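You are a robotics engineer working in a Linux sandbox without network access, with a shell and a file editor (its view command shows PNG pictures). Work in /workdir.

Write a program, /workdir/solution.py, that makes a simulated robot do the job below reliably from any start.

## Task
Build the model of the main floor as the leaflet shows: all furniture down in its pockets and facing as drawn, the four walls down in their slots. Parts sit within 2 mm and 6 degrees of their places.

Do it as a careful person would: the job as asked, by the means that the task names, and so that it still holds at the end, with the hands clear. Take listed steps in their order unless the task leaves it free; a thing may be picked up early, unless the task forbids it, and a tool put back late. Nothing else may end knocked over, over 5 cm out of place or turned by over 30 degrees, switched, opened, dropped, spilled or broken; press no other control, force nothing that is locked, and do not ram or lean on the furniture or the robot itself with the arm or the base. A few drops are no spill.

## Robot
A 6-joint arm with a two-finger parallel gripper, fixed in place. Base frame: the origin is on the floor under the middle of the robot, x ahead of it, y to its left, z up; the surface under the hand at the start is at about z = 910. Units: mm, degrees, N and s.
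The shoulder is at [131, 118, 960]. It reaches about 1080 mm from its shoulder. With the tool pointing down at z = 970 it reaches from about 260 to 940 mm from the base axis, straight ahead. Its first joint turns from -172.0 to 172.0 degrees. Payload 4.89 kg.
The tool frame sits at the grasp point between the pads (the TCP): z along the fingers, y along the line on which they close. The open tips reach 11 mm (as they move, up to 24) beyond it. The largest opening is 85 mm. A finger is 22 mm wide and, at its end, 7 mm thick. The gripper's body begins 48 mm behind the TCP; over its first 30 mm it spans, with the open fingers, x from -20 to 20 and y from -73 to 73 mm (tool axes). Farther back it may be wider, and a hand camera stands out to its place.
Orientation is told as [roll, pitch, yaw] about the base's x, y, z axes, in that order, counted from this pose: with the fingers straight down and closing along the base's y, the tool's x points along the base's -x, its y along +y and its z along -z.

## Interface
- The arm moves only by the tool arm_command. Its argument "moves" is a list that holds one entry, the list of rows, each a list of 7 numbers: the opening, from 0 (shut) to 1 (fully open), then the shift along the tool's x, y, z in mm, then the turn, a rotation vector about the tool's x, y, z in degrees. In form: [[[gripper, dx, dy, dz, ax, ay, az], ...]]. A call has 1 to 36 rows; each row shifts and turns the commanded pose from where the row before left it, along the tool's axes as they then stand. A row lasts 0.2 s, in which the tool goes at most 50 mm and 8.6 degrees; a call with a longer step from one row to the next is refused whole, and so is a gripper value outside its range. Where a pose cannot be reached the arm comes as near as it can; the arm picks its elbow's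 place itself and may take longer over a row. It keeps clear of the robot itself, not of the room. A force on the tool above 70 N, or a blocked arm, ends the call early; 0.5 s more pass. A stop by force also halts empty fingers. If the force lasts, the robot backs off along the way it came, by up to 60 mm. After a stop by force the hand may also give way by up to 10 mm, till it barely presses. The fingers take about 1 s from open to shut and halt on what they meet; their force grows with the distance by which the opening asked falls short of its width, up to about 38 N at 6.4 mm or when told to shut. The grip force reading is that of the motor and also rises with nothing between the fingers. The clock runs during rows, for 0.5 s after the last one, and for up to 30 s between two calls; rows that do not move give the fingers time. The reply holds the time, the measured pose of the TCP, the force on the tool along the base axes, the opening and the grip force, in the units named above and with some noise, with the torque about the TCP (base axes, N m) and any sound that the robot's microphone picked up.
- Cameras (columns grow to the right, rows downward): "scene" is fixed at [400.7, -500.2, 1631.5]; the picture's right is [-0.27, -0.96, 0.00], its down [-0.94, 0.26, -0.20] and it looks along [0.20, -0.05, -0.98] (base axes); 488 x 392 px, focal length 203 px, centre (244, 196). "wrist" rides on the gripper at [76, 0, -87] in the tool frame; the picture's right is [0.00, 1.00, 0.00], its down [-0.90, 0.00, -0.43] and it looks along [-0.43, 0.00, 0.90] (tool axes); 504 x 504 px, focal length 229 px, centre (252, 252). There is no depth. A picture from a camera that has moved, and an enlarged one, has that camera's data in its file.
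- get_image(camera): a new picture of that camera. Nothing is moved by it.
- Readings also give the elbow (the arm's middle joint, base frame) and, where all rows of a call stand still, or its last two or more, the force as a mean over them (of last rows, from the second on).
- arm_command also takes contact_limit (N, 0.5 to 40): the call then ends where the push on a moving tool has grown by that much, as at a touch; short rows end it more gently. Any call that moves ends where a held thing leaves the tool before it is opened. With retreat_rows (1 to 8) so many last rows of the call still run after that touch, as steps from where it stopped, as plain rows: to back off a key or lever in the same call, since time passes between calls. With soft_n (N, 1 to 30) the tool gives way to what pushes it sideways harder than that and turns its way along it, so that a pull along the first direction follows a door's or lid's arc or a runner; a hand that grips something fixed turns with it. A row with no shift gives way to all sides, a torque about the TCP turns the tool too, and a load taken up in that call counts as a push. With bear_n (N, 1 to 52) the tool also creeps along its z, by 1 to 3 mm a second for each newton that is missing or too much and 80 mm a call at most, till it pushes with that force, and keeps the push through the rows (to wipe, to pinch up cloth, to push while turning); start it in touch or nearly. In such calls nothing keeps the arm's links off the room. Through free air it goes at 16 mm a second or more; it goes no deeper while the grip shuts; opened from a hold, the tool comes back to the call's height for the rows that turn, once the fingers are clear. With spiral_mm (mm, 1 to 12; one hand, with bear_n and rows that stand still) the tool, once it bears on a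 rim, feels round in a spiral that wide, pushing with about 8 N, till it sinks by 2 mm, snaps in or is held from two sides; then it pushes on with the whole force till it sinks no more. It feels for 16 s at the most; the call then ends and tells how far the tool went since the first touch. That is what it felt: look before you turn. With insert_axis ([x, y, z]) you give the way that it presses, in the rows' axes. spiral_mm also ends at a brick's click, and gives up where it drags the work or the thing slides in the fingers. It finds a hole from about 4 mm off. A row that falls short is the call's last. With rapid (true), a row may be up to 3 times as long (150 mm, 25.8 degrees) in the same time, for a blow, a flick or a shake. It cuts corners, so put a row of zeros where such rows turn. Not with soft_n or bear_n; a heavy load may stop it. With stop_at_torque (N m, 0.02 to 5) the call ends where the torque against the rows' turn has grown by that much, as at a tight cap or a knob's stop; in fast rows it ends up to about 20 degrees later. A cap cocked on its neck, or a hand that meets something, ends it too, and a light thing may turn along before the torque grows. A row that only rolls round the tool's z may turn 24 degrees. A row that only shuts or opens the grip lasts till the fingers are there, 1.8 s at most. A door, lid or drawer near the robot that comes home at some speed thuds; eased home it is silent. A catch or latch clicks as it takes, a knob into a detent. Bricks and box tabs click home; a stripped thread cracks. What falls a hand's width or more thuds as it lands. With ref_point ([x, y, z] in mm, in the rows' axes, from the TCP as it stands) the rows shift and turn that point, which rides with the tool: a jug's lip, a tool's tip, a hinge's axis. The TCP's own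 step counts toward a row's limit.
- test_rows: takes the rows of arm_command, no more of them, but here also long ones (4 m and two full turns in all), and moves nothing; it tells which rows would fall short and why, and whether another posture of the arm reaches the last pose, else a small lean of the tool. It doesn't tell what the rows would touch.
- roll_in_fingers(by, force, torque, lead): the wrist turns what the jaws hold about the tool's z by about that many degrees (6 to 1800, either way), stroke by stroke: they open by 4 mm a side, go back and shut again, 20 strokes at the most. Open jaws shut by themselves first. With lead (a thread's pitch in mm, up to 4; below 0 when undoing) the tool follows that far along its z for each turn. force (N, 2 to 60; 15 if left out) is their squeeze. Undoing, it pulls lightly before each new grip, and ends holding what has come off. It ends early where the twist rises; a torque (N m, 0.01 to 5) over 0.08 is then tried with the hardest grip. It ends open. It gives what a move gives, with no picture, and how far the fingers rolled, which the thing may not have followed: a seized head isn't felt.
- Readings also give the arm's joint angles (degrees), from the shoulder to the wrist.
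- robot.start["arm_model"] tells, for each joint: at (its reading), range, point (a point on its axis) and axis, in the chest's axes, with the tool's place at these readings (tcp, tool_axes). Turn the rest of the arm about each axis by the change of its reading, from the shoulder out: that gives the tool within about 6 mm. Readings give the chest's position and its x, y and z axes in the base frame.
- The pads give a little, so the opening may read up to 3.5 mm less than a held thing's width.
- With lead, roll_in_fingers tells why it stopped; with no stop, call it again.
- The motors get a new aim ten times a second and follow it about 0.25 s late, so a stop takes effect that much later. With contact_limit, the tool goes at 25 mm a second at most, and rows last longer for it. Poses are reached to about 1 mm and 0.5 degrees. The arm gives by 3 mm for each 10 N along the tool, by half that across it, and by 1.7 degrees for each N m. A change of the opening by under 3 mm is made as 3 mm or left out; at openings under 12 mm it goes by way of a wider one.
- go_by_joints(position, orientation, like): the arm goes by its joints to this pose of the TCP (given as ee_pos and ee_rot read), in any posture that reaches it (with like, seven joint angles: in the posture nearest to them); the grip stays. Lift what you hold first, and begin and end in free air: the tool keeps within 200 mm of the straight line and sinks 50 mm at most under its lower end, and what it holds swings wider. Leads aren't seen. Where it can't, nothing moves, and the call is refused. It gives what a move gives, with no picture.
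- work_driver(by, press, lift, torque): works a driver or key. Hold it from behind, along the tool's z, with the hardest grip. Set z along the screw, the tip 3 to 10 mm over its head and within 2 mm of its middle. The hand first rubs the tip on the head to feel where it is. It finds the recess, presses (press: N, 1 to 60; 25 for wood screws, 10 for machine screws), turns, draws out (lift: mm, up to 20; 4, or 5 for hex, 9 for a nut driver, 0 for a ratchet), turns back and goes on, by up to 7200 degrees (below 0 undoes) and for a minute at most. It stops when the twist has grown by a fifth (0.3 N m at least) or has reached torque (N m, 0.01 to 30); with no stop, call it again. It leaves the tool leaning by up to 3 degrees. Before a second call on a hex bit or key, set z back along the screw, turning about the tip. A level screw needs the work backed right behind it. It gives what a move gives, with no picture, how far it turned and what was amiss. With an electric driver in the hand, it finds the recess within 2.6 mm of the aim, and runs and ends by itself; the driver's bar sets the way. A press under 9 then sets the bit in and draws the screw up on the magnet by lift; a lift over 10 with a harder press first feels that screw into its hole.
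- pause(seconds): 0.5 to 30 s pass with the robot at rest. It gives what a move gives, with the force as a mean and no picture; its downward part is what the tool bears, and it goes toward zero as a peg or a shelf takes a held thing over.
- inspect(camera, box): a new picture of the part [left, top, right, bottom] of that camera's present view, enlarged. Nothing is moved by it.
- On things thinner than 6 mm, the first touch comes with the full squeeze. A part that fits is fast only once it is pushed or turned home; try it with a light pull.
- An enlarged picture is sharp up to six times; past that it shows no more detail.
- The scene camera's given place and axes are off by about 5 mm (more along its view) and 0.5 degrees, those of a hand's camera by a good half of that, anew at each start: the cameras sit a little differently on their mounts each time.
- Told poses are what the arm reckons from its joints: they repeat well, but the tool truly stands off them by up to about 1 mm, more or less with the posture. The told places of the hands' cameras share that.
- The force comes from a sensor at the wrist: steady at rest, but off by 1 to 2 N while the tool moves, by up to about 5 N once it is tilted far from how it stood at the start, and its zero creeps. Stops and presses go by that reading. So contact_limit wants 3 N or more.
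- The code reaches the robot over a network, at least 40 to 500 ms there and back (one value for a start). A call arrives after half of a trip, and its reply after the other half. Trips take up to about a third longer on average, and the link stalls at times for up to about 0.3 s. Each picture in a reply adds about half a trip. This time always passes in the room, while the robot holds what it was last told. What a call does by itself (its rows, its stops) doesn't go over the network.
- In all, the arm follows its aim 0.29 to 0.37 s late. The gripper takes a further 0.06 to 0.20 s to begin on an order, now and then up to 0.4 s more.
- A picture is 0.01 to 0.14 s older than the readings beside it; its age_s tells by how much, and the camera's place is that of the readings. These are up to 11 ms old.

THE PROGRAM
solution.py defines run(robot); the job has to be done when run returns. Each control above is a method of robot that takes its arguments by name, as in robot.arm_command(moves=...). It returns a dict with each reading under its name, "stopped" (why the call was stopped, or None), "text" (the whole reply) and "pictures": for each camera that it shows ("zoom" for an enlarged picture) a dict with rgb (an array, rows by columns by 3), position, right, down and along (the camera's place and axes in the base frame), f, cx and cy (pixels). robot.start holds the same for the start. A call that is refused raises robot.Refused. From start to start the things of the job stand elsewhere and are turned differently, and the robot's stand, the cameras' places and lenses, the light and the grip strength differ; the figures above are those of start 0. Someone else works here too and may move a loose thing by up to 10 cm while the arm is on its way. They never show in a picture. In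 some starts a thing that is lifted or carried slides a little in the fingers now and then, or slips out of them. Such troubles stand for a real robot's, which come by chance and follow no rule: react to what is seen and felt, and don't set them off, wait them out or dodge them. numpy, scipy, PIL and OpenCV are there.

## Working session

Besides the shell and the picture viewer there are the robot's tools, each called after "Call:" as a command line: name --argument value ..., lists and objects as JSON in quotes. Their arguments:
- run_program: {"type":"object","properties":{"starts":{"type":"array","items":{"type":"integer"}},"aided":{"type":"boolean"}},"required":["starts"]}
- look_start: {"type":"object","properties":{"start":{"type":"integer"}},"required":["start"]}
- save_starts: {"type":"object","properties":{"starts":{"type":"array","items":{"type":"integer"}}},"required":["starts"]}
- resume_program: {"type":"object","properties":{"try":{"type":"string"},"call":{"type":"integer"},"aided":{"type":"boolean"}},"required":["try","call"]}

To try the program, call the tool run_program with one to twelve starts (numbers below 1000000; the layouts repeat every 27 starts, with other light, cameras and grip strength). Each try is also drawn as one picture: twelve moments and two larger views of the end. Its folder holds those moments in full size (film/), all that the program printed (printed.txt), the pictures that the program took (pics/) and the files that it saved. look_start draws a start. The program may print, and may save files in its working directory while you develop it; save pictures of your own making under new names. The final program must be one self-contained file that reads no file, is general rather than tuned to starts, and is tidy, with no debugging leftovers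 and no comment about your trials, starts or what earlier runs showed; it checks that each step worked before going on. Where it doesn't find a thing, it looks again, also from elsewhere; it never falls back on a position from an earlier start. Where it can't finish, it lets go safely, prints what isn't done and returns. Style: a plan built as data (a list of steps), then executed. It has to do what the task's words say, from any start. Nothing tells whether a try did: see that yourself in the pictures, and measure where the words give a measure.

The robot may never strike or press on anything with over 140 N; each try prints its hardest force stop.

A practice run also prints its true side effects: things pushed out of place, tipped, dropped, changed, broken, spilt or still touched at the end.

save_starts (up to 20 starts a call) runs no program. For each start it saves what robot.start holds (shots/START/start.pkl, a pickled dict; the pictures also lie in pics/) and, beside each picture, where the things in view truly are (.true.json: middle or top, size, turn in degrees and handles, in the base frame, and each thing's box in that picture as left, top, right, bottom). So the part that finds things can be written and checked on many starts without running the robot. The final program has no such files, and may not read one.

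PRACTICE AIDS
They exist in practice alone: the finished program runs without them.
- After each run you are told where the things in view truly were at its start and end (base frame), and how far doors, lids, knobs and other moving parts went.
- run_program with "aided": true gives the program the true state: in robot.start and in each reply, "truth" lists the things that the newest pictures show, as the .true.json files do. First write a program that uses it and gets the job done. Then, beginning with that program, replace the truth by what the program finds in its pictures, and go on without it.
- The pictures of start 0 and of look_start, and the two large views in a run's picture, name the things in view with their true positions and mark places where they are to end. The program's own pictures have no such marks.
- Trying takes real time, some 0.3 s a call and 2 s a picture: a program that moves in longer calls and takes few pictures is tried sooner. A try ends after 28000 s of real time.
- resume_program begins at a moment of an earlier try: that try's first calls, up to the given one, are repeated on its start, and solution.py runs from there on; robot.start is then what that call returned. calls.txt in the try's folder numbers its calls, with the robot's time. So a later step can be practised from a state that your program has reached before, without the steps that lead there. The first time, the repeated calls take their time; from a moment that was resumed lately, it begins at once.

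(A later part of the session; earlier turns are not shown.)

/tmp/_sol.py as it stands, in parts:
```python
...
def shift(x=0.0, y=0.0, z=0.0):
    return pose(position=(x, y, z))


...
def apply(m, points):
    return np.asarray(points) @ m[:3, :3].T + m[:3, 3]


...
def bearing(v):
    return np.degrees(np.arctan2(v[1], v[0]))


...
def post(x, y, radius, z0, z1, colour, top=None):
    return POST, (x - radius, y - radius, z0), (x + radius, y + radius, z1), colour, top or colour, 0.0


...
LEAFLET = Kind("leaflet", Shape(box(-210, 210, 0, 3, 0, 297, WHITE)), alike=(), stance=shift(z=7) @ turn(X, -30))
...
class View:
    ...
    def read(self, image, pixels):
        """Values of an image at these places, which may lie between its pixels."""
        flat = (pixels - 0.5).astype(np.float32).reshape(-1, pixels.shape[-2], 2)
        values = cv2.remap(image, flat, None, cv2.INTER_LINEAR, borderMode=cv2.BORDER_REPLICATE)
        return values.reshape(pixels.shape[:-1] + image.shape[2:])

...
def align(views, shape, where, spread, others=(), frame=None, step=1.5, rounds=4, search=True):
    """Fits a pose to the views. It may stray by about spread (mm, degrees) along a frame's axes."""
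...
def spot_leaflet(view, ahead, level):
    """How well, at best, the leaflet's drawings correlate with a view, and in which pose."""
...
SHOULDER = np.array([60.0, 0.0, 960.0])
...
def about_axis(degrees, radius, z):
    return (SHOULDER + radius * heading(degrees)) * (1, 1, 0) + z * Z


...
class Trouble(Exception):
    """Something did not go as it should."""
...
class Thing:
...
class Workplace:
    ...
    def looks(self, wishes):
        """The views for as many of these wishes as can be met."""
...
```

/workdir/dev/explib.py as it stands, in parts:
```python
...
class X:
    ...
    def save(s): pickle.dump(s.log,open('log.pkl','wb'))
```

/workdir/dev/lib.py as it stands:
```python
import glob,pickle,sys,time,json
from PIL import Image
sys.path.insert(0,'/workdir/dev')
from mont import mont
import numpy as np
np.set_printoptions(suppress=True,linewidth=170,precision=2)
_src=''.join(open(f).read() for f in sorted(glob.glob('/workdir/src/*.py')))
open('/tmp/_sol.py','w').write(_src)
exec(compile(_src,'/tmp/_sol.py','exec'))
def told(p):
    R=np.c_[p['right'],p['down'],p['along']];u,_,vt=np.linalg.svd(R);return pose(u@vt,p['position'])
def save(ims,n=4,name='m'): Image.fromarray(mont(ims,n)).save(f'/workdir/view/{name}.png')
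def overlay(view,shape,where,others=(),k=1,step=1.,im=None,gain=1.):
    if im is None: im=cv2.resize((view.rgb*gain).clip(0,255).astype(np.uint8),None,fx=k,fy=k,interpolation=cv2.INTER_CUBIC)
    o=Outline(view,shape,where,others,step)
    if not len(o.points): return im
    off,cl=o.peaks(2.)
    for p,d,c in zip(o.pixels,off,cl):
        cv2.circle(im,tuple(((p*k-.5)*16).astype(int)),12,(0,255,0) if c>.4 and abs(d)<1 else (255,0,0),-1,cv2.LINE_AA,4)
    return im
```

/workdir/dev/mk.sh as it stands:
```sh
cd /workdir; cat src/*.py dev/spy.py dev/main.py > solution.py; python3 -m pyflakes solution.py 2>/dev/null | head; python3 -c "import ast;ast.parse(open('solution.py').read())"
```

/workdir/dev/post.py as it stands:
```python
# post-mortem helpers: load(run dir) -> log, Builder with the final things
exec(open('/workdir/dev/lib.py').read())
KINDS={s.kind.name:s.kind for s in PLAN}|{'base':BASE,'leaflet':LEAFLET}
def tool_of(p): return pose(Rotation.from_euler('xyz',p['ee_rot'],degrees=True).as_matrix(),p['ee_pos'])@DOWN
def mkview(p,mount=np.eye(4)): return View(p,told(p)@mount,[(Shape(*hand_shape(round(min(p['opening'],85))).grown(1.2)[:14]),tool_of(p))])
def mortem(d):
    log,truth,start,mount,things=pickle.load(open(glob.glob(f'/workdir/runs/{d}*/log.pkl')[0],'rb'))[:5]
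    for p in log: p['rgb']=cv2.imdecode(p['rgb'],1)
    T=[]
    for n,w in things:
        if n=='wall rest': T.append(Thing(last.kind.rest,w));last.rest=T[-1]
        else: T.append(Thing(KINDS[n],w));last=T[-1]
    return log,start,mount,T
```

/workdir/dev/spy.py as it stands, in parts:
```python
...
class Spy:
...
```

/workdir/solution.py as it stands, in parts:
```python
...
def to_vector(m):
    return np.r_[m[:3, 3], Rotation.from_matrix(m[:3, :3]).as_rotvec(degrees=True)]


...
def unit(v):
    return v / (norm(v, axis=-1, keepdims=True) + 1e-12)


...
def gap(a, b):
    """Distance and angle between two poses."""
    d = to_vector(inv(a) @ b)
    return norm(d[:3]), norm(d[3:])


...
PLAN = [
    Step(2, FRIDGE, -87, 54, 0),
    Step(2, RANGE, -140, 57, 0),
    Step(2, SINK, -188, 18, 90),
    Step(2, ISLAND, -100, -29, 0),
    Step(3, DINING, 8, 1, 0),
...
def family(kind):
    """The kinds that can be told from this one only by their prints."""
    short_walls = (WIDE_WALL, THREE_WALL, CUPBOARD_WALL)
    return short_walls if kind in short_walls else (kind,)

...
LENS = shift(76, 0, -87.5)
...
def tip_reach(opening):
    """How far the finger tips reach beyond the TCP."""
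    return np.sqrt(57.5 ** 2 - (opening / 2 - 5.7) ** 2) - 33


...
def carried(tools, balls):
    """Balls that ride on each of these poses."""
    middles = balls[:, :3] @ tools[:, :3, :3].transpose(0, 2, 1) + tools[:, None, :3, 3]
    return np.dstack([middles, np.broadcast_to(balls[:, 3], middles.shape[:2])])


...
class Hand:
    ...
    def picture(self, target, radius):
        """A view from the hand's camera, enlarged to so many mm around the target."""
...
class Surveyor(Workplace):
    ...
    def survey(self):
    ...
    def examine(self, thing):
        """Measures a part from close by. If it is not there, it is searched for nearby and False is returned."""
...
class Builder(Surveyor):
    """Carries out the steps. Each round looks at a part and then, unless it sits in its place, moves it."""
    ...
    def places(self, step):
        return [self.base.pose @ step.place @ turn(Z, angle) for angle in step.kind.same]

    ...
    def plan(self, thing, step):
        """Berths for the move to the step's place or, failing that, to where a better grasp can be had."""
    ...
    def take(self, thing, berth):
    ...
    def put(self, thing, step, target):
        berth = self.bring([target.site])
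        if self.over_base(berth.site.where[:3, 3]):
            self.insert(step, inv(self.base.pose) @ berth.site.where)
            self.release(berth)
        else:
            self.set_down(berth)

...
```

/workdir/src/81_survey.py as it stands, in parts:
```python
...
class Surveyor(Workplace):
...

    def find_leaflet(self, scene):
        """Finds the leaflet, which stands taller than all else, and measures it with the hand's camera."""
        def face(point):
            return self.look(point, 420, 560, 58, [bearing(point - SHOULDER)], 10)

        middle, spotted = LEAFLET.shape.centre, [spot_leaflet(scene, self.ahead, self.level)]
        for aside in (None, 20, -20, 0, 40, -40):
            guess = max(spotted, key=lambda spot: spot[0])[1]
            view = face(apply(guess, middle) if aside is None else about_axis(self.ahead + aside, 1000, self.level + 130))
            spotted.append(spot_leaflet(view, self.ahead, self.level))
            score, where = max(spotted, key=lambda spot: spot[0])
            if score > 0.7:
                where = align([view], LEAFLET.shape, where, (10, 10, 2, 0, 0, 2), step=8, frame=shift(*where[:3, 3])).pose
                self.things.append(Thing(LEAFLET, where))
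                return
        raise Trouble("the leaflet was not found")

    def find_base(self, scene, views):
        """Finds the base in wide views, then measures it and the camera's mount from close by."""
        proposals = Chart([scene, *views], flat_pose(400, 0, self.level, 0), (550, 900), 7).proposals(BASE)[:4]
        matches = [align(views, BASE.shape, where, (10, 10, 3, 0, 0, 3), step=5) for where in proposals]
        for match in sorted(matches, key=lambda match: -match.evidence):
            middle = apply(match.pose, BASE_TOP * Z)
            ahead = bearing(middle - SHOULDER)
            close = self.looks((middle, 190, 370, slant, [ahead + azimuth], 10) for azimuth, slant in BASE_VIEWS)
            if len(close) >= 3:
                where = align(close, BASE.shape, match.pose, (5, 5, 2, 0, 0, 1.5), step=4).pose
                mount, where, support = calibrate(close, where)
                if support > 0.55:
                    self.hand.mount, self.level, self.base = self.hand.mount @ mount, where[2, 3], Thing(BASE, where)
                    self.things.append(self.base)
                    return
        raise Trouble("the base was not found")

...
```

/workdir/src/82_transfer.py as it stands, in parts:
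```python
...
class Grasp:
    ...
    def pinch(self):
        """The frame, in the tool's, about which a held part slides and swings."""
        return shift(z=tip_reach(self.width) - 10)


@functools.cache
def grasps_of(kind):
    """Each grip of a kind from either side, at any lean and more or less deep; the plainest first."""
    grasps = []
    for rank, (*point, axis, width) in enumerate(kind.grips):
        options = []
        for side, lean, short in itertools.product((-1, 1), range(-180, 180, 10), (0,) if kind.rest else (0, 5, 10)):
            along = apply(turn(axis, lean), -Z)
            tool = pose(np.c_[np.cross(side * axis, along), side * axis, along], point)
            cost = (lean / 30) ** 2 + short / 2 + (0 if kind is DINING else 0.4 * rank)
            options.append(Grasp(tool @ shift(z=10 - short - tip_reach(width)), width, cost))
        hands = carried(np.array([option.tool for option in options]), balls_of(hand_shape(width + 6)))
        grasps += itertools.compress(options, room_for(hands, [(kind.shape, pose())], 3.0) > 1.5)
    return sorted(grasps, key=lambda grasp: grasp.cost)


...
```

Call:
run_program --starts '[2,11,18]'

```text
start 2: the program ran to its end; ended at 83 s after 24 calls; force stops 0; side effects: none; picture: runs/017_start2/film.png
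truly, at the start (base frame, mm): model base middle [645.0, -56.0, 920.0], turned -88.0 degrees; model sink counter middle [472.0, 208.0, 935.0], turned 107.0 degrees; model range middle [527.0, 345.0, 935.0], turned -19.0 degrees; model fridge middle [532.0, -348.0, 947.0], turned -132.0 degrees; model island middle [822.0, 300.0, 931.0], turned 168.0 degrees; model dining table middle [622.0, 407.0, 928.0], turned -130.0 degrees; model chair middle [707.0, -461.0, 931.0], turned -4.0 degrees; model chair middle [675.0, -510.0, 931.0], turned 72.0 degrees; model chair middle [603.0, 307.0, 931.0], turned 27.0 degrees; model chair middle [780.0, 187.0, 931.0], turned -9.0 degrees; model sofa middle [885.0, -430.0, 929.0], turned -45.0 degrees; model coffee table middle [722.0, -520.0, 921.0], turned -78.0 degrees; model lamp table middle [516.0, -438.0, 933.0], turned -86.0 degrees; model mirror wall middle [897.0, -145.0, 977.0], turned -108.0 degrees; model cupboard wall middle [825.0, 104.0, 977.0], turned -97.0 degrees; model wide window wall middle [631.0, 222.0, 977.0], turned 0.0 degrees
truly, at the end (base frame, mm): model base middle [645.0, -56.0, 920.0], turned -88.0 degrees; model sink counter middle [472.0, 208.0, 935.0], turned 107.0 degrees; model range middle [527.0, 345.0, 935.0], turned -19.0 degrees; model fridge middle [532.0, -348.0, 947.0], turned -132.0 degrees; model island middle [822.0, 300.0, 931.0], turned 168.0 degrees; model dining table middle [622.0, 407.0, 928.0], turned -130.0 degrees; model chair middle [707.0, -461.0, 931.0], turned -4.0 degrees; model chair middle [675.0, -510.0, 931.0], turned 72.0 degrees; model chair middle [603.0, 307.0, 931.0], turned 27.0 degrees; model chair middle [780.0, 187.0, 931.0], turned -9.0 degrees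; model sofa middle [885.0, -430.0, 929.0], turned -45.0 degrees; model coffee table middle [722.0, -520.0, 921.0], turned -78.0 degrees; model lamp table middle [516.0, -438.0, 933.0], turned -86.0 degrees; model mirror wall middle [897.0, -145.0, 977.0], turned -108.0 degrees; model cupboard wall middle [825.0, 104.0, 977.0], turned -97.0 degrees; model wide window wall middle [631.0, 222.0, 977.0], turned 0.0 degrees
leaflet 0.48 [ 579. -325.  918.] -98
leaflet 0.44 [ 651. -155.  918.] -97
leaflet 0.81 [962. 234. 918.] -98
(np.float64(0.6530789602112721), np.int64(236)) [('base', array([646., -55., 911.]), -88), ('leaflet', array([959., 231., 920.]), -97)] [ 0.15  0.44  0.8  -0.09  0.17 -0.05]

start 11: the program ran to its end; ended at 78 s after 23 calls; force stops 0; side effects: none; picture: runs/017_start11/film.png
truly, at the start (base frame, mm): model base middle [348.0, -529.0, 920.0], turned -134.0 degrees; model sink counter middle [379.0, -304.0, 935.0], turned 62.0 degrees; model range middle [474.0, -92.0, 935.0], turned 74.0 degrees; model fridge middle [72.0, -574.0, 947.0], turned 20.0 degrees; model island middle [711.0, -142.0, 931.0], turned 16.0 degrees; model dining table middle [485.0, -232.0, 928.0], turned 24.0 degrees; model chair middle [19.0, -811.0, 931.0], turned -110.0 degrees; model chair middle [262.0, -833.0, 931.0], turned -167.0 degrees; model chair middle [767.0, -381.0, 931.0], turned -130.0 degrees; model chair middle [554.0, -110.0, 931.0], turned 39.0 degrees; model sofa middle [168.0, -1003.0, 929.0], turned 6.0 degrees; model coffee table middle [-25.0, -687.0, 921.0], turned 102.0 degrees; model lamp table middle [498.0, -816.0, 933.0], turned -153.0 degrees; model mirror wall middle [382.0, -722.0, 977.0], turned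 -142.0 degrees; model cupboard wall middle [542.0, -560.0, 977.0], turned -131.0 degrees; model wide window wall middle [604.0, -330.0, 977.0], turned -33.0 degrees
truly, at the end (base frame, mm): model base middle [348.0, -529.0, 920.0], turned -134.0 degrees; model sink counter middle [379.0, -304.0, 935.0], turned 62.0 degrees; model range middle [474.0, -92.0, 935.0], turned 74.0 degrees; model fridge middle [72.0, -574.0, 947.0], turned 20.0 degrees; model island middle [711.0, -142.0, 931.0], turned 16.0 degrees; model dining table middle [485.0, -232.0, 928.0], turned 24.0 degrees; model chair middle [19.0, -811.0, 931.0], turned -110.0 degrees; model chair middle [262.0, -833.0, 931.0], turned -167.0 degrees; model chair middle [767.0, -381.0, 931.0], turned -130.0 degrees; model chair middle [554.0, -110.0, 931.0], turned 39.0 degrees; model sofa middle [168.0, -1003.0, 929.0], turned 6.0 degrees; model coffee table middle [-25.0, -687.0, 921.0], turned 102.0 degrees; model lamp table middle [498.0, -816.0, 933.0], turned -153.0 degrees; model mirror wall middle [382.0, -722.0, 977.0], turned -142.0 degrees; model cupboard wall middle [542.0, -560.0, 977.0], turned -131.0 degrees; model wide window wall middle [604.0, -330.0, 977.0], turned -33.0 degrees
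leaflet 0.81 [ 766. -526.  918.] -124
leaflet 0.8 [ 772. -523.  918.] -123
(np.float64(-45.48586834391963), np.int64(206)) [('base', array([ 347., -529.,  911.]), -134), ('leaflet', array([ 772., -526.,  917.]), -124)] [ 0.67  1.54 -2.82  0.01 -0.33  0.13]

start 18: the program ran to its end; ended at 79 s after 23 calls; force stops 0; side effects: none; picture: runs/017_start18/film.png
truly, at the start (base frame, mm): model base middle [429.0, 303.0, 920.0], turned -141.0 degrees; model sink counter middle [250.0, 741.0, 935.0], turned -16.0 degrees; model range middle [428.0, 671.0, 935.0], turned 150.0 degrees; model fridge middle [672.0, -6.0, 947.0], turned 101.0 degrees; model island middle [194.0, 641.0, 931.0], turned 99.0 degrees; model dining table middle [258.0, 400.0, 928.0], turned 144.0 degrees; model chair middle [634.0, 164.0, 931.0], turned -123.0 degrees; model chair middle [916.0, 13.0, 931.0], turned 111.0 degrees; model chair middle [166.0, 402.0, 931.0], turned 136.0 degrees; model chair middle [285.0, 489.0, 931.0], turned -93.0 degrees; model sofa middle [923.0, 157.0, 929.0], turned -114.0 degrees; model coffee table middle [558.0, 57.0, 921.0], turned 101.0 degrees; model lamp table middle [868.0, -41.0, 933.0], turned -146.0 degrees; model mirror wall middle [781.0, 348.0, 977.0], turned -58.0 degrees; model cupboard wall middle [575.0, 555.0, 977.0], turned -40.0 degrees; model wide window wall middle [367.0, 565.0, 977.0], turned 68.0 degrees
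truly, at the end (base frame, mm): model base middle [429.0, 303.0, 920.0], turned -141.0 degrees; model sink counter middle [250.0, 741.0, 935.0], turned -16.0 degrees; model range middle [428.0, 671.0, 935.0], turned 150.0 degrees; model fridge middle [672.0, -6.0, 947.0], turned 101.0 degrees; model island middle [194.0, 641.0, 931.0], turned 99.0 degrees; model dining table middle [258.0, 400.0, 928.0], turned 144.0 degrees; model chair middle [634.0, 164.0, 931.0], turned -123.0 degrees; model chair middle [916.0, 13.0, 931.0], turned 111.0 degrees; model chair middle [166.0, 402.0, 931.0], turned 136.0 degrees; model chair middle [285.0, 489.0, 931.0], turned -93.0 degrees; model sofa middle [923.0, 157.0, 929.0], turned -114.0 degrees; model coffee table middle [558.0, 57.0, 921.0], turned 101.0 degrees; model lamp table middle [868.0, -41.0, 933.0], turned -146.0 degrees; model mirror wall middle [781.0, 348.0, 977.0], turned -58.0 degrees; model cupboard wall middle [575.0, 555.0, 977.0], turned -40.0 degrees; model wide window wall middle [367.0, 565.0, 977.0], turned 68.0 degrees
leaflet 0.72 [469. 792. 919.] -55
leaflet 0.81 [463. 795. 919.] -55
(np.float64(45.395003932197), np.int64(200)) [('base', array([428., 302., 912.]), -140), ('leaflet', array([464., 790., 922.]), -54)] [-0.06 -0.68  4.66 -0.09 -0.37 -0.01]
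```

```bash
cd /workdir && python3 - <<'E'
p='src/81_survey.py';s=open(p).read()
a=s.index("    def find_leaflet");b=s.index("    def find_base")
s=s[:a]+'''    def find_leaflet(self, scene):
        """Finds the leaflet, which stands taller than all else, and measures it with the hand's camera."""
        score, where = spot_leaflet(scene, self.ahead, self.level)
        guesses = [apply(where, LEAFLET.shape.centre)] if score > 0.6 else []
        guesses += [about_axis(self.ahead + aside, 1000, self.level + 130) for aside in (20, -20, 0, 40, -40)]
        for guess in guesses:
            for view in self.looks([(guess, 420, 560, 58, [bearing(guess - SHOULDER)], 10)]):
                score, where = spot_leaflet(view, self.ahead, self.level)
                if score > 0.6:
                    match = align([view], LEAFLET.shape, where, (4, 4, 1, 0, 0, 1), step=8, frame=shift(*where[:3, 3]))
                    self.things.append(Thing(LEAFLET, match.pose))
                    return
        raise Trouble("the leaflet was not found")

'''+s[b:]
open(p,'w').write(s)
E
bash dev/mk.sh
```

```text
(no output)
```

Call:
run_program --starts '[0]'

```text
start 0: the program ran to its end; ended at 1907 s after 679 calls; force stops 0; side effects: fm kitchen is still touched; picture: runs/018_start0/film.png
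truly, at the start (base frame, mm): model base middle [561.0, -380.0, 920.0], turned -136.0 degrees; model sink counter middle [633.0, -54.0, 935.0], turned 160.0 degrees; model range middle [999.0, -170.0, 935.0], turned -150.0 degrees; model fridge middle [198.0, -650.0, 947.0], turned 139.0 degrees; model island middle [949.0, -19.0, 931.0], turned 34.0 degrees; model dining table middle [967.0, -256.0, 928.0], turned -156.0 degrees; model chair middle [198.0, -794.0, 931.0], turned 90.0 degrees; model chair middle [281.0, -495.0, 931.0], turned -95.0 degrees; model chair middle [674.0, -133.0, 931.0], turned -83.0 degrees; model chair middle [838.0, -146.0, 931.0], turned 153.0 degrees; model sofa middle [428.0, -840.0, 929.0], turned 179.0 degrees; model coffee table middle [232.0, -419.0, 921.0], turned 17.0 degrees; model lamp table middle [431.0, -648.0, 933.0], turned 126.0 degrees; model mirror wall middle [631.0, -630.0, 977.0], turned -157.0 degrees; model cupboard wall middle [825.0, -382.0, 977.0], turned -130.0 degrees; model wide window wall middle [794.0, -224.0, 977.0], turned -26.0 degrees
truly, at the end (base frame, mm): model base middle [559.0, -382.0, 920.0], turned -136.0 degrees; model sink counter middle [707.0, -265.0, 949.0], turned -46.0 degrees; model range middle [699.0, -326.0, 949.0], turned -136.0 degrees; model fridge middle [659.0, -360.0, 961.0], turned -136.0 degrees; model island middle [611.0, -292.0, 945.0], turned -136.0 degrees; model dining table middle [554.0, -389.0, 942.0], turned 134.0 degrees; model chair middle [309.0, -916.0, 920.0], turned -51.0 degrees; model chair middle [583.0, -361.0, 945.0], turned -46.0 degrees; model chair middle [581.0, -417.0, 945.0], turned -136.0 degrees; model chair middle [526.0, -416.0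, 945.0], turned 134.0 degrees; model sofa middle [475.0, -495.0, 943.0], turned -136.0 degrees; model coffee table middle [473.0, -463.0, 935.0], turned 44.0 degrees; model lamp table middle [552.0, -465.0, 947.0], turned 44.0 degrees; model mirror wall middle [557.0, -483.0, 979.0], turned -136.0 degrees; model cupboard wall middle [286.0, -1001.0, 931.0], turned -153.0 degrees; model wide window wall middle [841.0, -131.0, 926.0], turned -28.0 degrees
']
[554 p225 1797s] search missing ['wide window wall']
[538 p217 1797s] examine False 0.18/0.22 three window wall [ 319. -634.  973.] yaw 130 up 1.00
[554 p225 1829s] examine True 0.76/0.34 three window wall [ 332. -632.  977.] yaw 111 up 0.99
[568 p232 1856s] search missing ['wide window wall', 'wide window wall']
[575 p235 1921s] search missing ['wide window wall', 'wide window wall']
[558 p227 1921s] examine False 0.21/0.21 wide window wall [ 796. -226.  975.] yaw -25 up 1.00
[585 p240 1978s] search missing ['wide window wall', 'wide window wall', 'wide window wall']
[591 p243 2037s] search missing ['wide window wall', 'wide window wall', 'wide window wall']
[575 p235 2037s] examine False 0.31/0.17 cupboard wall [ 334. -628.  981.] yaw -68 up 0.99
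[625 p260 2228s] search missing ['wide window wall', 'wide window wall', 'wide window wall']
[653 p274 2392s] search missing ['wide window wall', 'wide window wall', 'wide window wall']
[663 p279 2440s] search missing ['chair', 'wide window wall', 'wide window wall', 'wide window wall']
[669 p282 2502s] search missing ['wide window wall', 'wide window wall', 'wide window wall']
[653 p274 2502s] examine False 0.12/0.17 chair [ 345. -883.  916.] yaw -107 up 0.02
   [670] STOP the arm fell short [ 1.7 11.3 27.6]
[669 p282 2531s] examine True 0.54/0.39 chair [ 305. -917.  921.] yaw -45 up 0.00
[674 p284 2532s] plan lean 40 w20 tw0 cost 8.2+2.0+0.6 STAGE
chair: it is not where it was
Traceback (most recent call last):
  File "solution.py", line 1600, in carry_out
    self.take(thing, source)
    ~~~~~~~~~^^^^^^^^^^^^^^^
  File "solution.py", line 1665, in take
    raise Trouble("it is not where it was")
<run_path>.Trouble: it is not where it was

During handling of the above exception, another exception occurred:

Traceback (most recent call last):
  File "solution.py", line 1873, in run
    try: print('NOT DONE:',[s.kind.name for s in b.build()])
                                                 ~~~~~~~^^
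  File "solution.py", line 1807, in build
    waiting = [step for step in waiting if not self.carry_out(step)]
                                               ~~~~~~~~~~~~~~^^^^^^
  File "solution.py", line 1606, in carry_out
    self.recover()
    ~~~~~~~~~~~~^^
  File "solution.py", line 1801, in recover
    self.lose(thing, fallen=True)
    ~~~~~~~~~^^^^^^^^^^^^^^^^^^^^
  File "solution.py", line 1436, in lose
    self.things.remove(thing)
    ~~~~~~~~~~~~~~~~~~^^^^^^^
ValueError: list.remove(x): x not in list
```

```bash
cd /workdir; head -c 9000 runs/018_start0/printed.txt
```

```text
[51 p25 97s] search missing []
[0 p0 97s] survey edge [-45.21 254.  ] level 910.9 n=22 missing []
[51 p25 114s] examine True 0.65/0.50 fridge [ 198. -650.  948.] yaw 139 up 1.00
[55 p27 114s] plan lean 0 w34 tw0 cost 0.0+0.6+0.5 
[70 p33 148s] examine True 0.79/0.16 fridge off 0.1 -0.2 0.1 -0.0 -0.0 -0.3
[72 p34 156s] examine True 0.61/0.53 range [ 999. -171.  936.] yaw -150 up 1.00
[76 p36 157s] plan lean 30 w24 tw0 cost 1.4+0.6+1.6 
   [87 p39] in hand -6.9 -0.1 -5.8 -0.0 8.7 -0.0
[89 p41 240s] feel_in timeout
[95 p43 285s] feel_in timeout
[101 p45 334s] feel_in timeout
range: it did not go in
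   [106 p45] in hand -1.5 0.0 -0.9 0.0 4.1 0.0
   [108 p46] in hand 7.5 -0.2 7.9 -0.0 -10.2 -0.3
[115 p49 393s] examine True 0.75/0.46 range [780.  35. 937.] yaw 160 up 1.00
[117 p50 394s] plan lean 0 w24 tw0 cost 0.0+0.5+0.7 
   [124 p51] in hand 0.4 0.1 3.6 0.1 1.5 -0.1
[134 p57 449s] examine True 0.63/0.37 range off 0.4 0.1 0.3 -0.1 -0.2 -0.2
[136 p58 455s] examine True 0.86/0.45 sink counter [633. -54. 937.] yaw 160 up 1.00
[140 p60 455s] plan lean 10 w24 tw0 cost 0.1+0.5+0.9 
[155 p66 498s] examine True 0.79/0.52 sink counter off 0.8 -0.3 0.1 0.2 0.1 -0.1
[158 p67 505s] examine True 0.79/0.69 island [949. -19. 932.] yaw 34 up 1.00
[162 p69 506s] plan lean 10 w72 tw0 cost 0.1+1.0+0.7 
[178 p75 547s] examine True 0.78/0.43 island off 0.1 0.3 0.2 0.0 0.2 0.0
[180 p76 558s] examine True 0.75/0.53 dining table [ 967. -256.  929.] yaw 26 up 1.00
[184 p78 561s] plan lean 20 w48 tw0 cost 0.4+0.5+0.6 
dining table: it is not where it was
[197 p84 588s] search missing []
[186 p79 588s] examine False 0.06/0.01 dining table [ 968. -262.  938.] yaw 29 up 1.00
[197 p84 601s] examine True 0.73/0.59 dining table [1047. -243.  929.] yaw 28 up 1.00
[201 p86 602s] plan lean 30 w48 tw0 cost 1.0+1.8+0.6 
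[216 p92 653s] examine True 0.73/0.16 dining table off 0.3 -0.3 -0.2 0.3 0.5 0.3
[218 p93 665s] examine True 0.76/0.48 chair [ 674. -133.  932.] yaw -83 up 1.00
[223 p95 665s] plan lean 0 w20 tw0 cost 0.0+0.5+0.6 
   [230 p96] in hand -0.6 0.1 2.6 0.0 0.1 -0.1
[240 p102 708s] examine True 0.71/0.25 chair off 0.3 0.6 1.3 -0.8 -0.1 -0.5
[242 p103 718s] examine True 0.78/0.50 chair [ 281. -495.  932.] yaw -95 up 1.00
[246 p105 719s] plan lean 0 w20 tw0 cost 0.0+0.7+0.8 
[261 p111 781s] examine True 0.72/0.11 chair off 0.1 0.7 1.3 -0.5 -0.3 0.2
[263 p112 788s] examine True 0.70/0.44 chair [ 838. -146.  932.] yaw 153 up 1.00
[267 p114 789s] plan lean 0 w20 tw0 cost 0.0+0.7+0.8 
   [274 p115] in hand -0.6 0.6 2.8 -0.2 -0.4 0.0
[284 p121 832s] examine True 0.82/0.34 chair off -0.5 -0.5 -0.1 -0.1 -0.1 -0.1
[286 p122 839s] examine True 0.68/0.34 chair [ 198. -795.  932.] yaw 90 up 1.00
[290 p124 839s] plan lean 0 w20 tw0 cost 0.0+0.7+0.6 
   [297] STOP stopped in row 12: the held thing left the tool; the commanded pose is now the measured one [-0.4 -0.4  0.2]
chair: the arm did not get there: stopped in row 12: the held thing left the tool; the commanded pose is now the measured one
[305 p128 899s] search missing []
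[305 p128 916s] examine True 0.75/0.41 chair [ 353. -882.  921.] yaw 179 up -0.00
[309 p130 927s] examine True 0.82/0.32 lamp table [ 431. -649.  934.] yaw 36 up 1.00
[313 p132 928s] plan lean 10 w18 tw0 cost 0.5+1.6+1.1 
[328 p138 964s] examine True 0.82/0.41 lamp table off -0.4 -0.2 -0.0 -0.1 0.6 0.3
[330 p139 971s] examine True 0.76/0.51 sofa [ 427. -840.  930.] yaw 179 up 1.00
[334 p141 972s] plan lean 10 w34 tw0 cost 0.9+0.8+1.5 
   [341 p142] in hand -0.1 0.1 0.5 0.2 4.6 -0.1
[348 p147 1021s] feel_in stopped in row 3: it sank and bears agai
[352 p148 1028s] examine True 0.74/0.44 sofa off -0.1 0.8 -0.8 0.1 -0.2 0.2
[354 p149 1034s] examine True 0.70/0.67 coffee table [ 232. -419.  921.] yaw 17 up 1.00
[358 p151 1036s] plan lean 0 w36 tw0 cost 0.4+0.5+1.2 
   [365 p152] in hand 0.8 0.2 1.0 0.1 -1.5 -0.0
   [368 p154] in hand -1.3 -0.2 2.1 0.0 0.7 0.0
[373 p157 1086s] examine True 0.70/0.51 coffee table off 0.4 0.1 -0.3 -0.4 0.0 0.1
[376 p158 1095s] examine True 0.91/0.66 mirror wall [ 631. -630.  977.] yaw -157 up 1.00
[381 p160 1096s] plan lean 10 w6 tw0 cost 0.1+0.7+0.7 
[399 p166 1165s] examine True 0.92/0.65 mirror wall off -0.1 -0.8 -0.4 -0.4 -0.0 -0.1
[401 p167 1174s] examine True 0.74/0.69 cupboard wall [ 825. -382.  976.] yaw -129 up 1.00
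[405 p169 1175s] plan lean 21 w6 tw0 cost 0.4+0.8+0.7 
   [412 p170] in hand 4.7 0.1 1.6 0.0 -2.7 0.2
   [414 p171] in hand -4.1 0.0 -6.5 0.0 -0.6 -0.1
cupboard wall: it did not go in
[454 p183 1338s] examine True 0.61/0.54 cupboard wall [ 830. -377.  983.] yaw 50 up 1.00
[456 p184 1339s] plan lean 20 w6 tw0 cost 0.4+0.8+0.7 
   [464 p185] in hand 0.3 0.0 -1.3 0.0 4.9 0.1
   [466 p186] in hand -0.3 -0.1 0.9 -0.0 -5.6 -0.4
   [468 p187] in hand -0.4 0.0 4.8 0.0 4.3 0.1
cupboard wall: it cannot be set down there as it lies in the fingers
   [474 p189] in hand 1.1 0.3 1.0 0.1 -8.8 0.6
[484 p192 1426s] examine True 0.79/0.62 cupboard wall [ 826. -379.  977.] yaw -129 up 1.00
[486 p193 1426s] plan lean 20 w6 tw0 cost 0.4+0.9+0.7 
   [493 p194] in hand 0.6 0.0 4.0 0.0 -5.9 0.2
   [495 p195] in hand -1.4 0.0 -2.4 0.0 8.9 -0.1
   [497 p196] in hand -0.2 0.1 4.4 0.0 -0.2 0.2
cupboard wall: it cannot be set down there as it lies in the fingers
   [500 p197] in hand -0.9 -0.1 6.5 0.0 5.1 -0.1
   [502 p198] in hand -0.0 0.1 -1.9 0.0 4.0 0.0
[512 p204 1498s] search missing ['wide window wall']
[518 p207 1551s] search missing ['wide window wall']
[502 p199 1551s] examine False 0.14/0.31 cupboard wall [ 818. -366. 1030.] yaw -129 up 0.97
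[518 p207 1587s] examine True 0.74/0.36 wide window wall [ 794. -224.  978.] yaw -26 up 1.00
[532 p214 1620s] search missing ['wide window wall', 'wide window wall']
[538 p217 1676s] search missing ['wide window wall']
[522 p209 1676s] examine False 0.17/0.15 three window wall [ 359. -614.  983.] yaw 136 up 0.99
[548 p222 1737s] search missing ['wide window wall', 'wide window wall']
[554 p225 1797s] search missing ['wide window wall']
[538 p217 1797s] examine False 0.18/0.22 three window wall [ 319. -634.  973.] yaw 130 up 1.00
[554 p225 1829s] examine True 0.76/0.34 three window wall [ 332. -632.  977.] yaw 111 up 0.99
[568 p232 1856s] search missing ['wide window wall', 'wide window wall']
[575 p235 1921s] search missing ['wide window wall', 'wide window wall']
[558 p227 1921s] examine False 0.21/0.21 wide window wall [ 796. -226.  975.] yaw -25 up 1.00
[585 p240 1978s] search missing ['wide window wall', 'wide window wall', 'wide window wall']
[591 p243 2037s] search missing ['wide window wall', 'wide window wall', 'wide window wall']
[575 p235 2037s] examine False 0.31/0.17 cupboard wall [ 334. -628.  981.] yaw -68 up 0.99
[625 p260 2228s] search missing ['wide window wall', 'wide window wall', 'wide window wall']
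[653 p274 2392s] search missing ['wide window wall', 'wide window wall', 'wide window wall']
[663 p279 2440s] search missing ['chair', 'wide window wall', 'wide window wall', 'wide window wall']
[669 p282 2502s] search missing ['wide window wall', 'wide window wall', 'wide window wall']
[653 p274 2502s] examine False 0.12/0.17 chair [ 345. -883.  916.] yaw -107 up 0.02
   [670] STOP the arm fell short [ 1.7 11.3 27.6]
[669 p282 2531s] examine True 0.54/0.39 chair [ 305. -917.  921.] yaw -45 up 0.00
[674 p284 2532s] plan lean 40 w20 tw0 cost 8.2+2.0+0.6 STAGE
chair: it is not where it was
Traceback (most recent call last):
  File "solution.py", line 1600, in carry_out
    self.take(thing, source)
    ~~~~~~~~~^^^^^^^^^^^^^^^
  File "solution.py", line 1665, in take
    raise Trouble("it is not where it was")
<run_path>.Trouble: it is not where it was

During handling of the above exception, another exception occurred:

Traceback (most recent call last):
  File "solution.py", line 1873, in run
    try: print('NOT DONE:',[s.kind.name for s in b.build()])
                                                 ~~~~~~~^^
  File "solution.py", line 1807, in build
    waiting = [step for step in waiting if not self.carry_out(step)]
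                                               ~~~~~~~~~~~~~~^^^^^^
  File "solution.py", line 1606, in carry_out
    self.recover()
    ~~~~~~~~~~~~^^
  File "solution.py", line 1801, in recover
    self.lose(thing, fallen=True)
    ~~~~~~~~~^^^^^^^^^^^^^^^^^^^^
  File "solution.py", line 1436, in lose
    self.things.remove(thing)
    ~~~~~~~~~~~~~~~~~~^^^^^^^
ValueError: list.remove(x): x not in list
```

View /workdir/runs/018_start0/film.png

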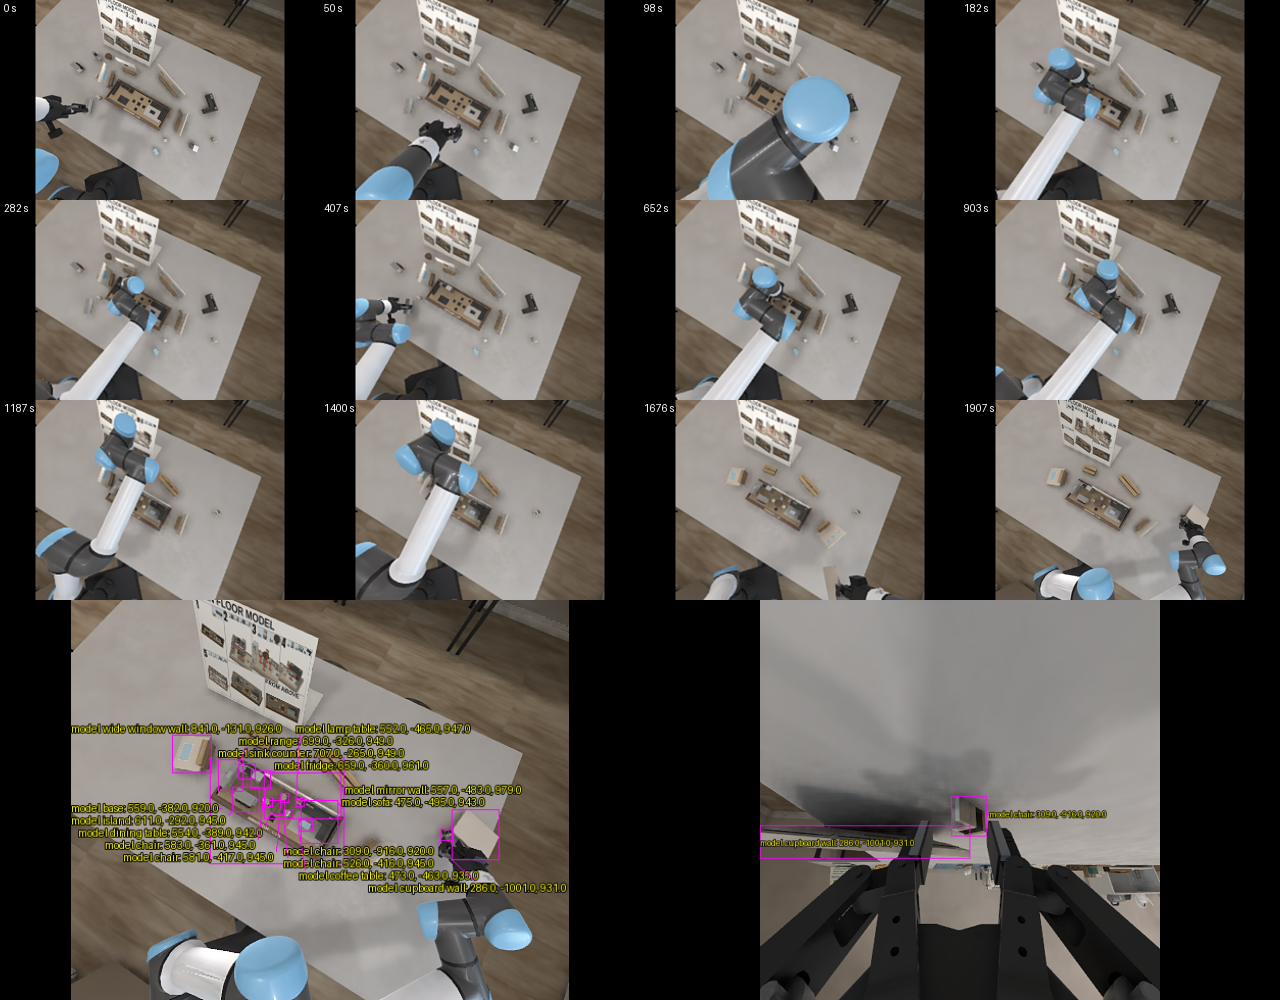

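```bash
cd /workdir && cat > dev/show.py <<'E'
exec(open('/workdir/dev/post.py').read())
log,start,mount,T=mortem(sys.argv[1]);n=int(sys.argv[2]);size=int(sys.argv[3]);ims=[]
for i in map(int,sys.argv[4:]):
    im=cv2.resize(log[i]['rgb'],(size,size),interpolation=cv2.INTER_AREA);cv2.putText(im,f"p{i} c{log[i]['call']}",(4,14),0,.5,(255,255,0),1);ims.append(im)
save(ims,n)
E
python3 dev/show.py 018 4 380 38 39 45 46 170 171 185 186 187 194 195 196
```

```text
(no output)
```

View /workdir/view/m.png

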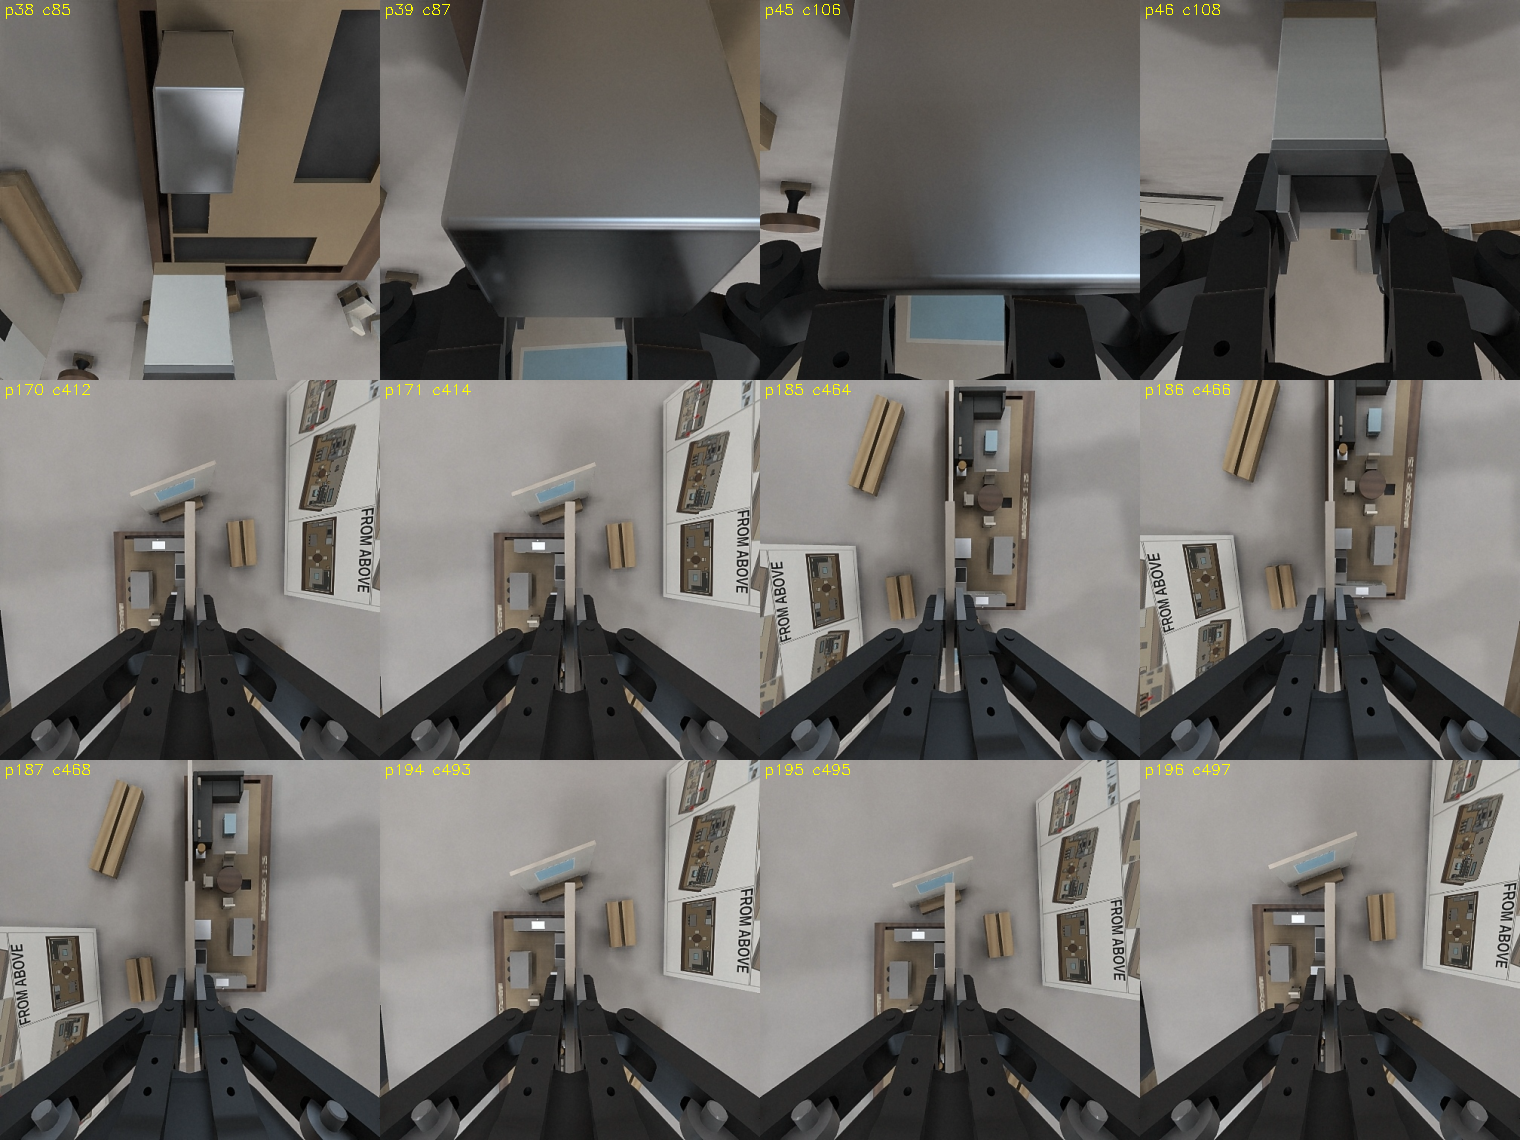

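```bash
cd /workdir && python3 - <<'E'
p='src/82_transfer.py';s=open(p).read()
s=s.replace('''        return shift(z=tip_reach(self.width) - 10)

''','''        return shift(z=tip_reach(self.width) - 10)

    def corner(self, shape):
        """The upper corner of a held wall on the camera's side, in the tool's frame."""
        corners = apply(inv(self.tool), shape.corners[1::2] * (1, 0, 1))
        return corners[corners[:, 0].argmax()]

''')
s=s.replace('''        hands = carried(''','''        for option in options if kind.rest else ():
            x, _, z = apply(inv(LENS), option.corner(kind.shape))
            option.cost += 0 if -30 < np.degrees(np.arctan2(x, z)) < 12 else 6
        hands = carried(''')
open(p,'w').write(s)
E
cat src/*.py dev/spy.py > solution.py; cat >> solution.py <<'E'
def run(robot):
    robot=Spy(robot);b=Builder(robot);D=[]
    def shots(tag,thing,grasp):
        tool=b.hand.tool;c=grasp.corner(thing.kind.shape);n=len(robot.log)
        o=apply(inv(grasp.tool),[0,0,122]);u=unit(c-o);near=c+u*(24-c[0])/u[0]
        b.hand.picture(apply(tool,(c+near)/2),55)
        b.hand.picture(apply(tool,c-5*u),10);b.hand.picture(apply(tool,near),10)
        D.append((tag,thing.kind.name,n,grasp.tool))
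    def lal(): shots('look',b.load,b.grasp)
    b.look_at_load=lal
    carry=b.carry
    def c2(*t,**k):
        if k.get('step')==8: shots('grip',b.load,b.grasp)
        return carry(*t,**k)
    b.carry=c2
    b.survey()
    for step in PLAN[12:]:
      try:
        for th in [t for t in b.things if t.kind in family(step.kind) and not t.step]:
            if b.examine(th) and th.kind is step.kind: break
        s,t=b.plan(th,step);print(step.kind.name,s.grasp.cost,to_vector(s.grasp.tool),s.grasp.corner(th.kind.shape))
        b.take(th,s);b.put(th,step,t);b.examine(th);print(robot.n,[to_vector(inv(p)@th.pose) for p in b.places(step) if gap(p,th.pose)[1]<90])
        th.step=step
      except Trouble as e:
        print(e)
        if b.load: break
    for p in robot.log: p['rgb']=cv2.imencode('.png',p['rgb'])[1]
    pickle.dump((robot.log,D,robot.start['pictures'],b.hand.mount,[(t.kind.name,t.pose) for t in b.things]),open('log.pkl','wb'))
E
```

```text
(no output)
```

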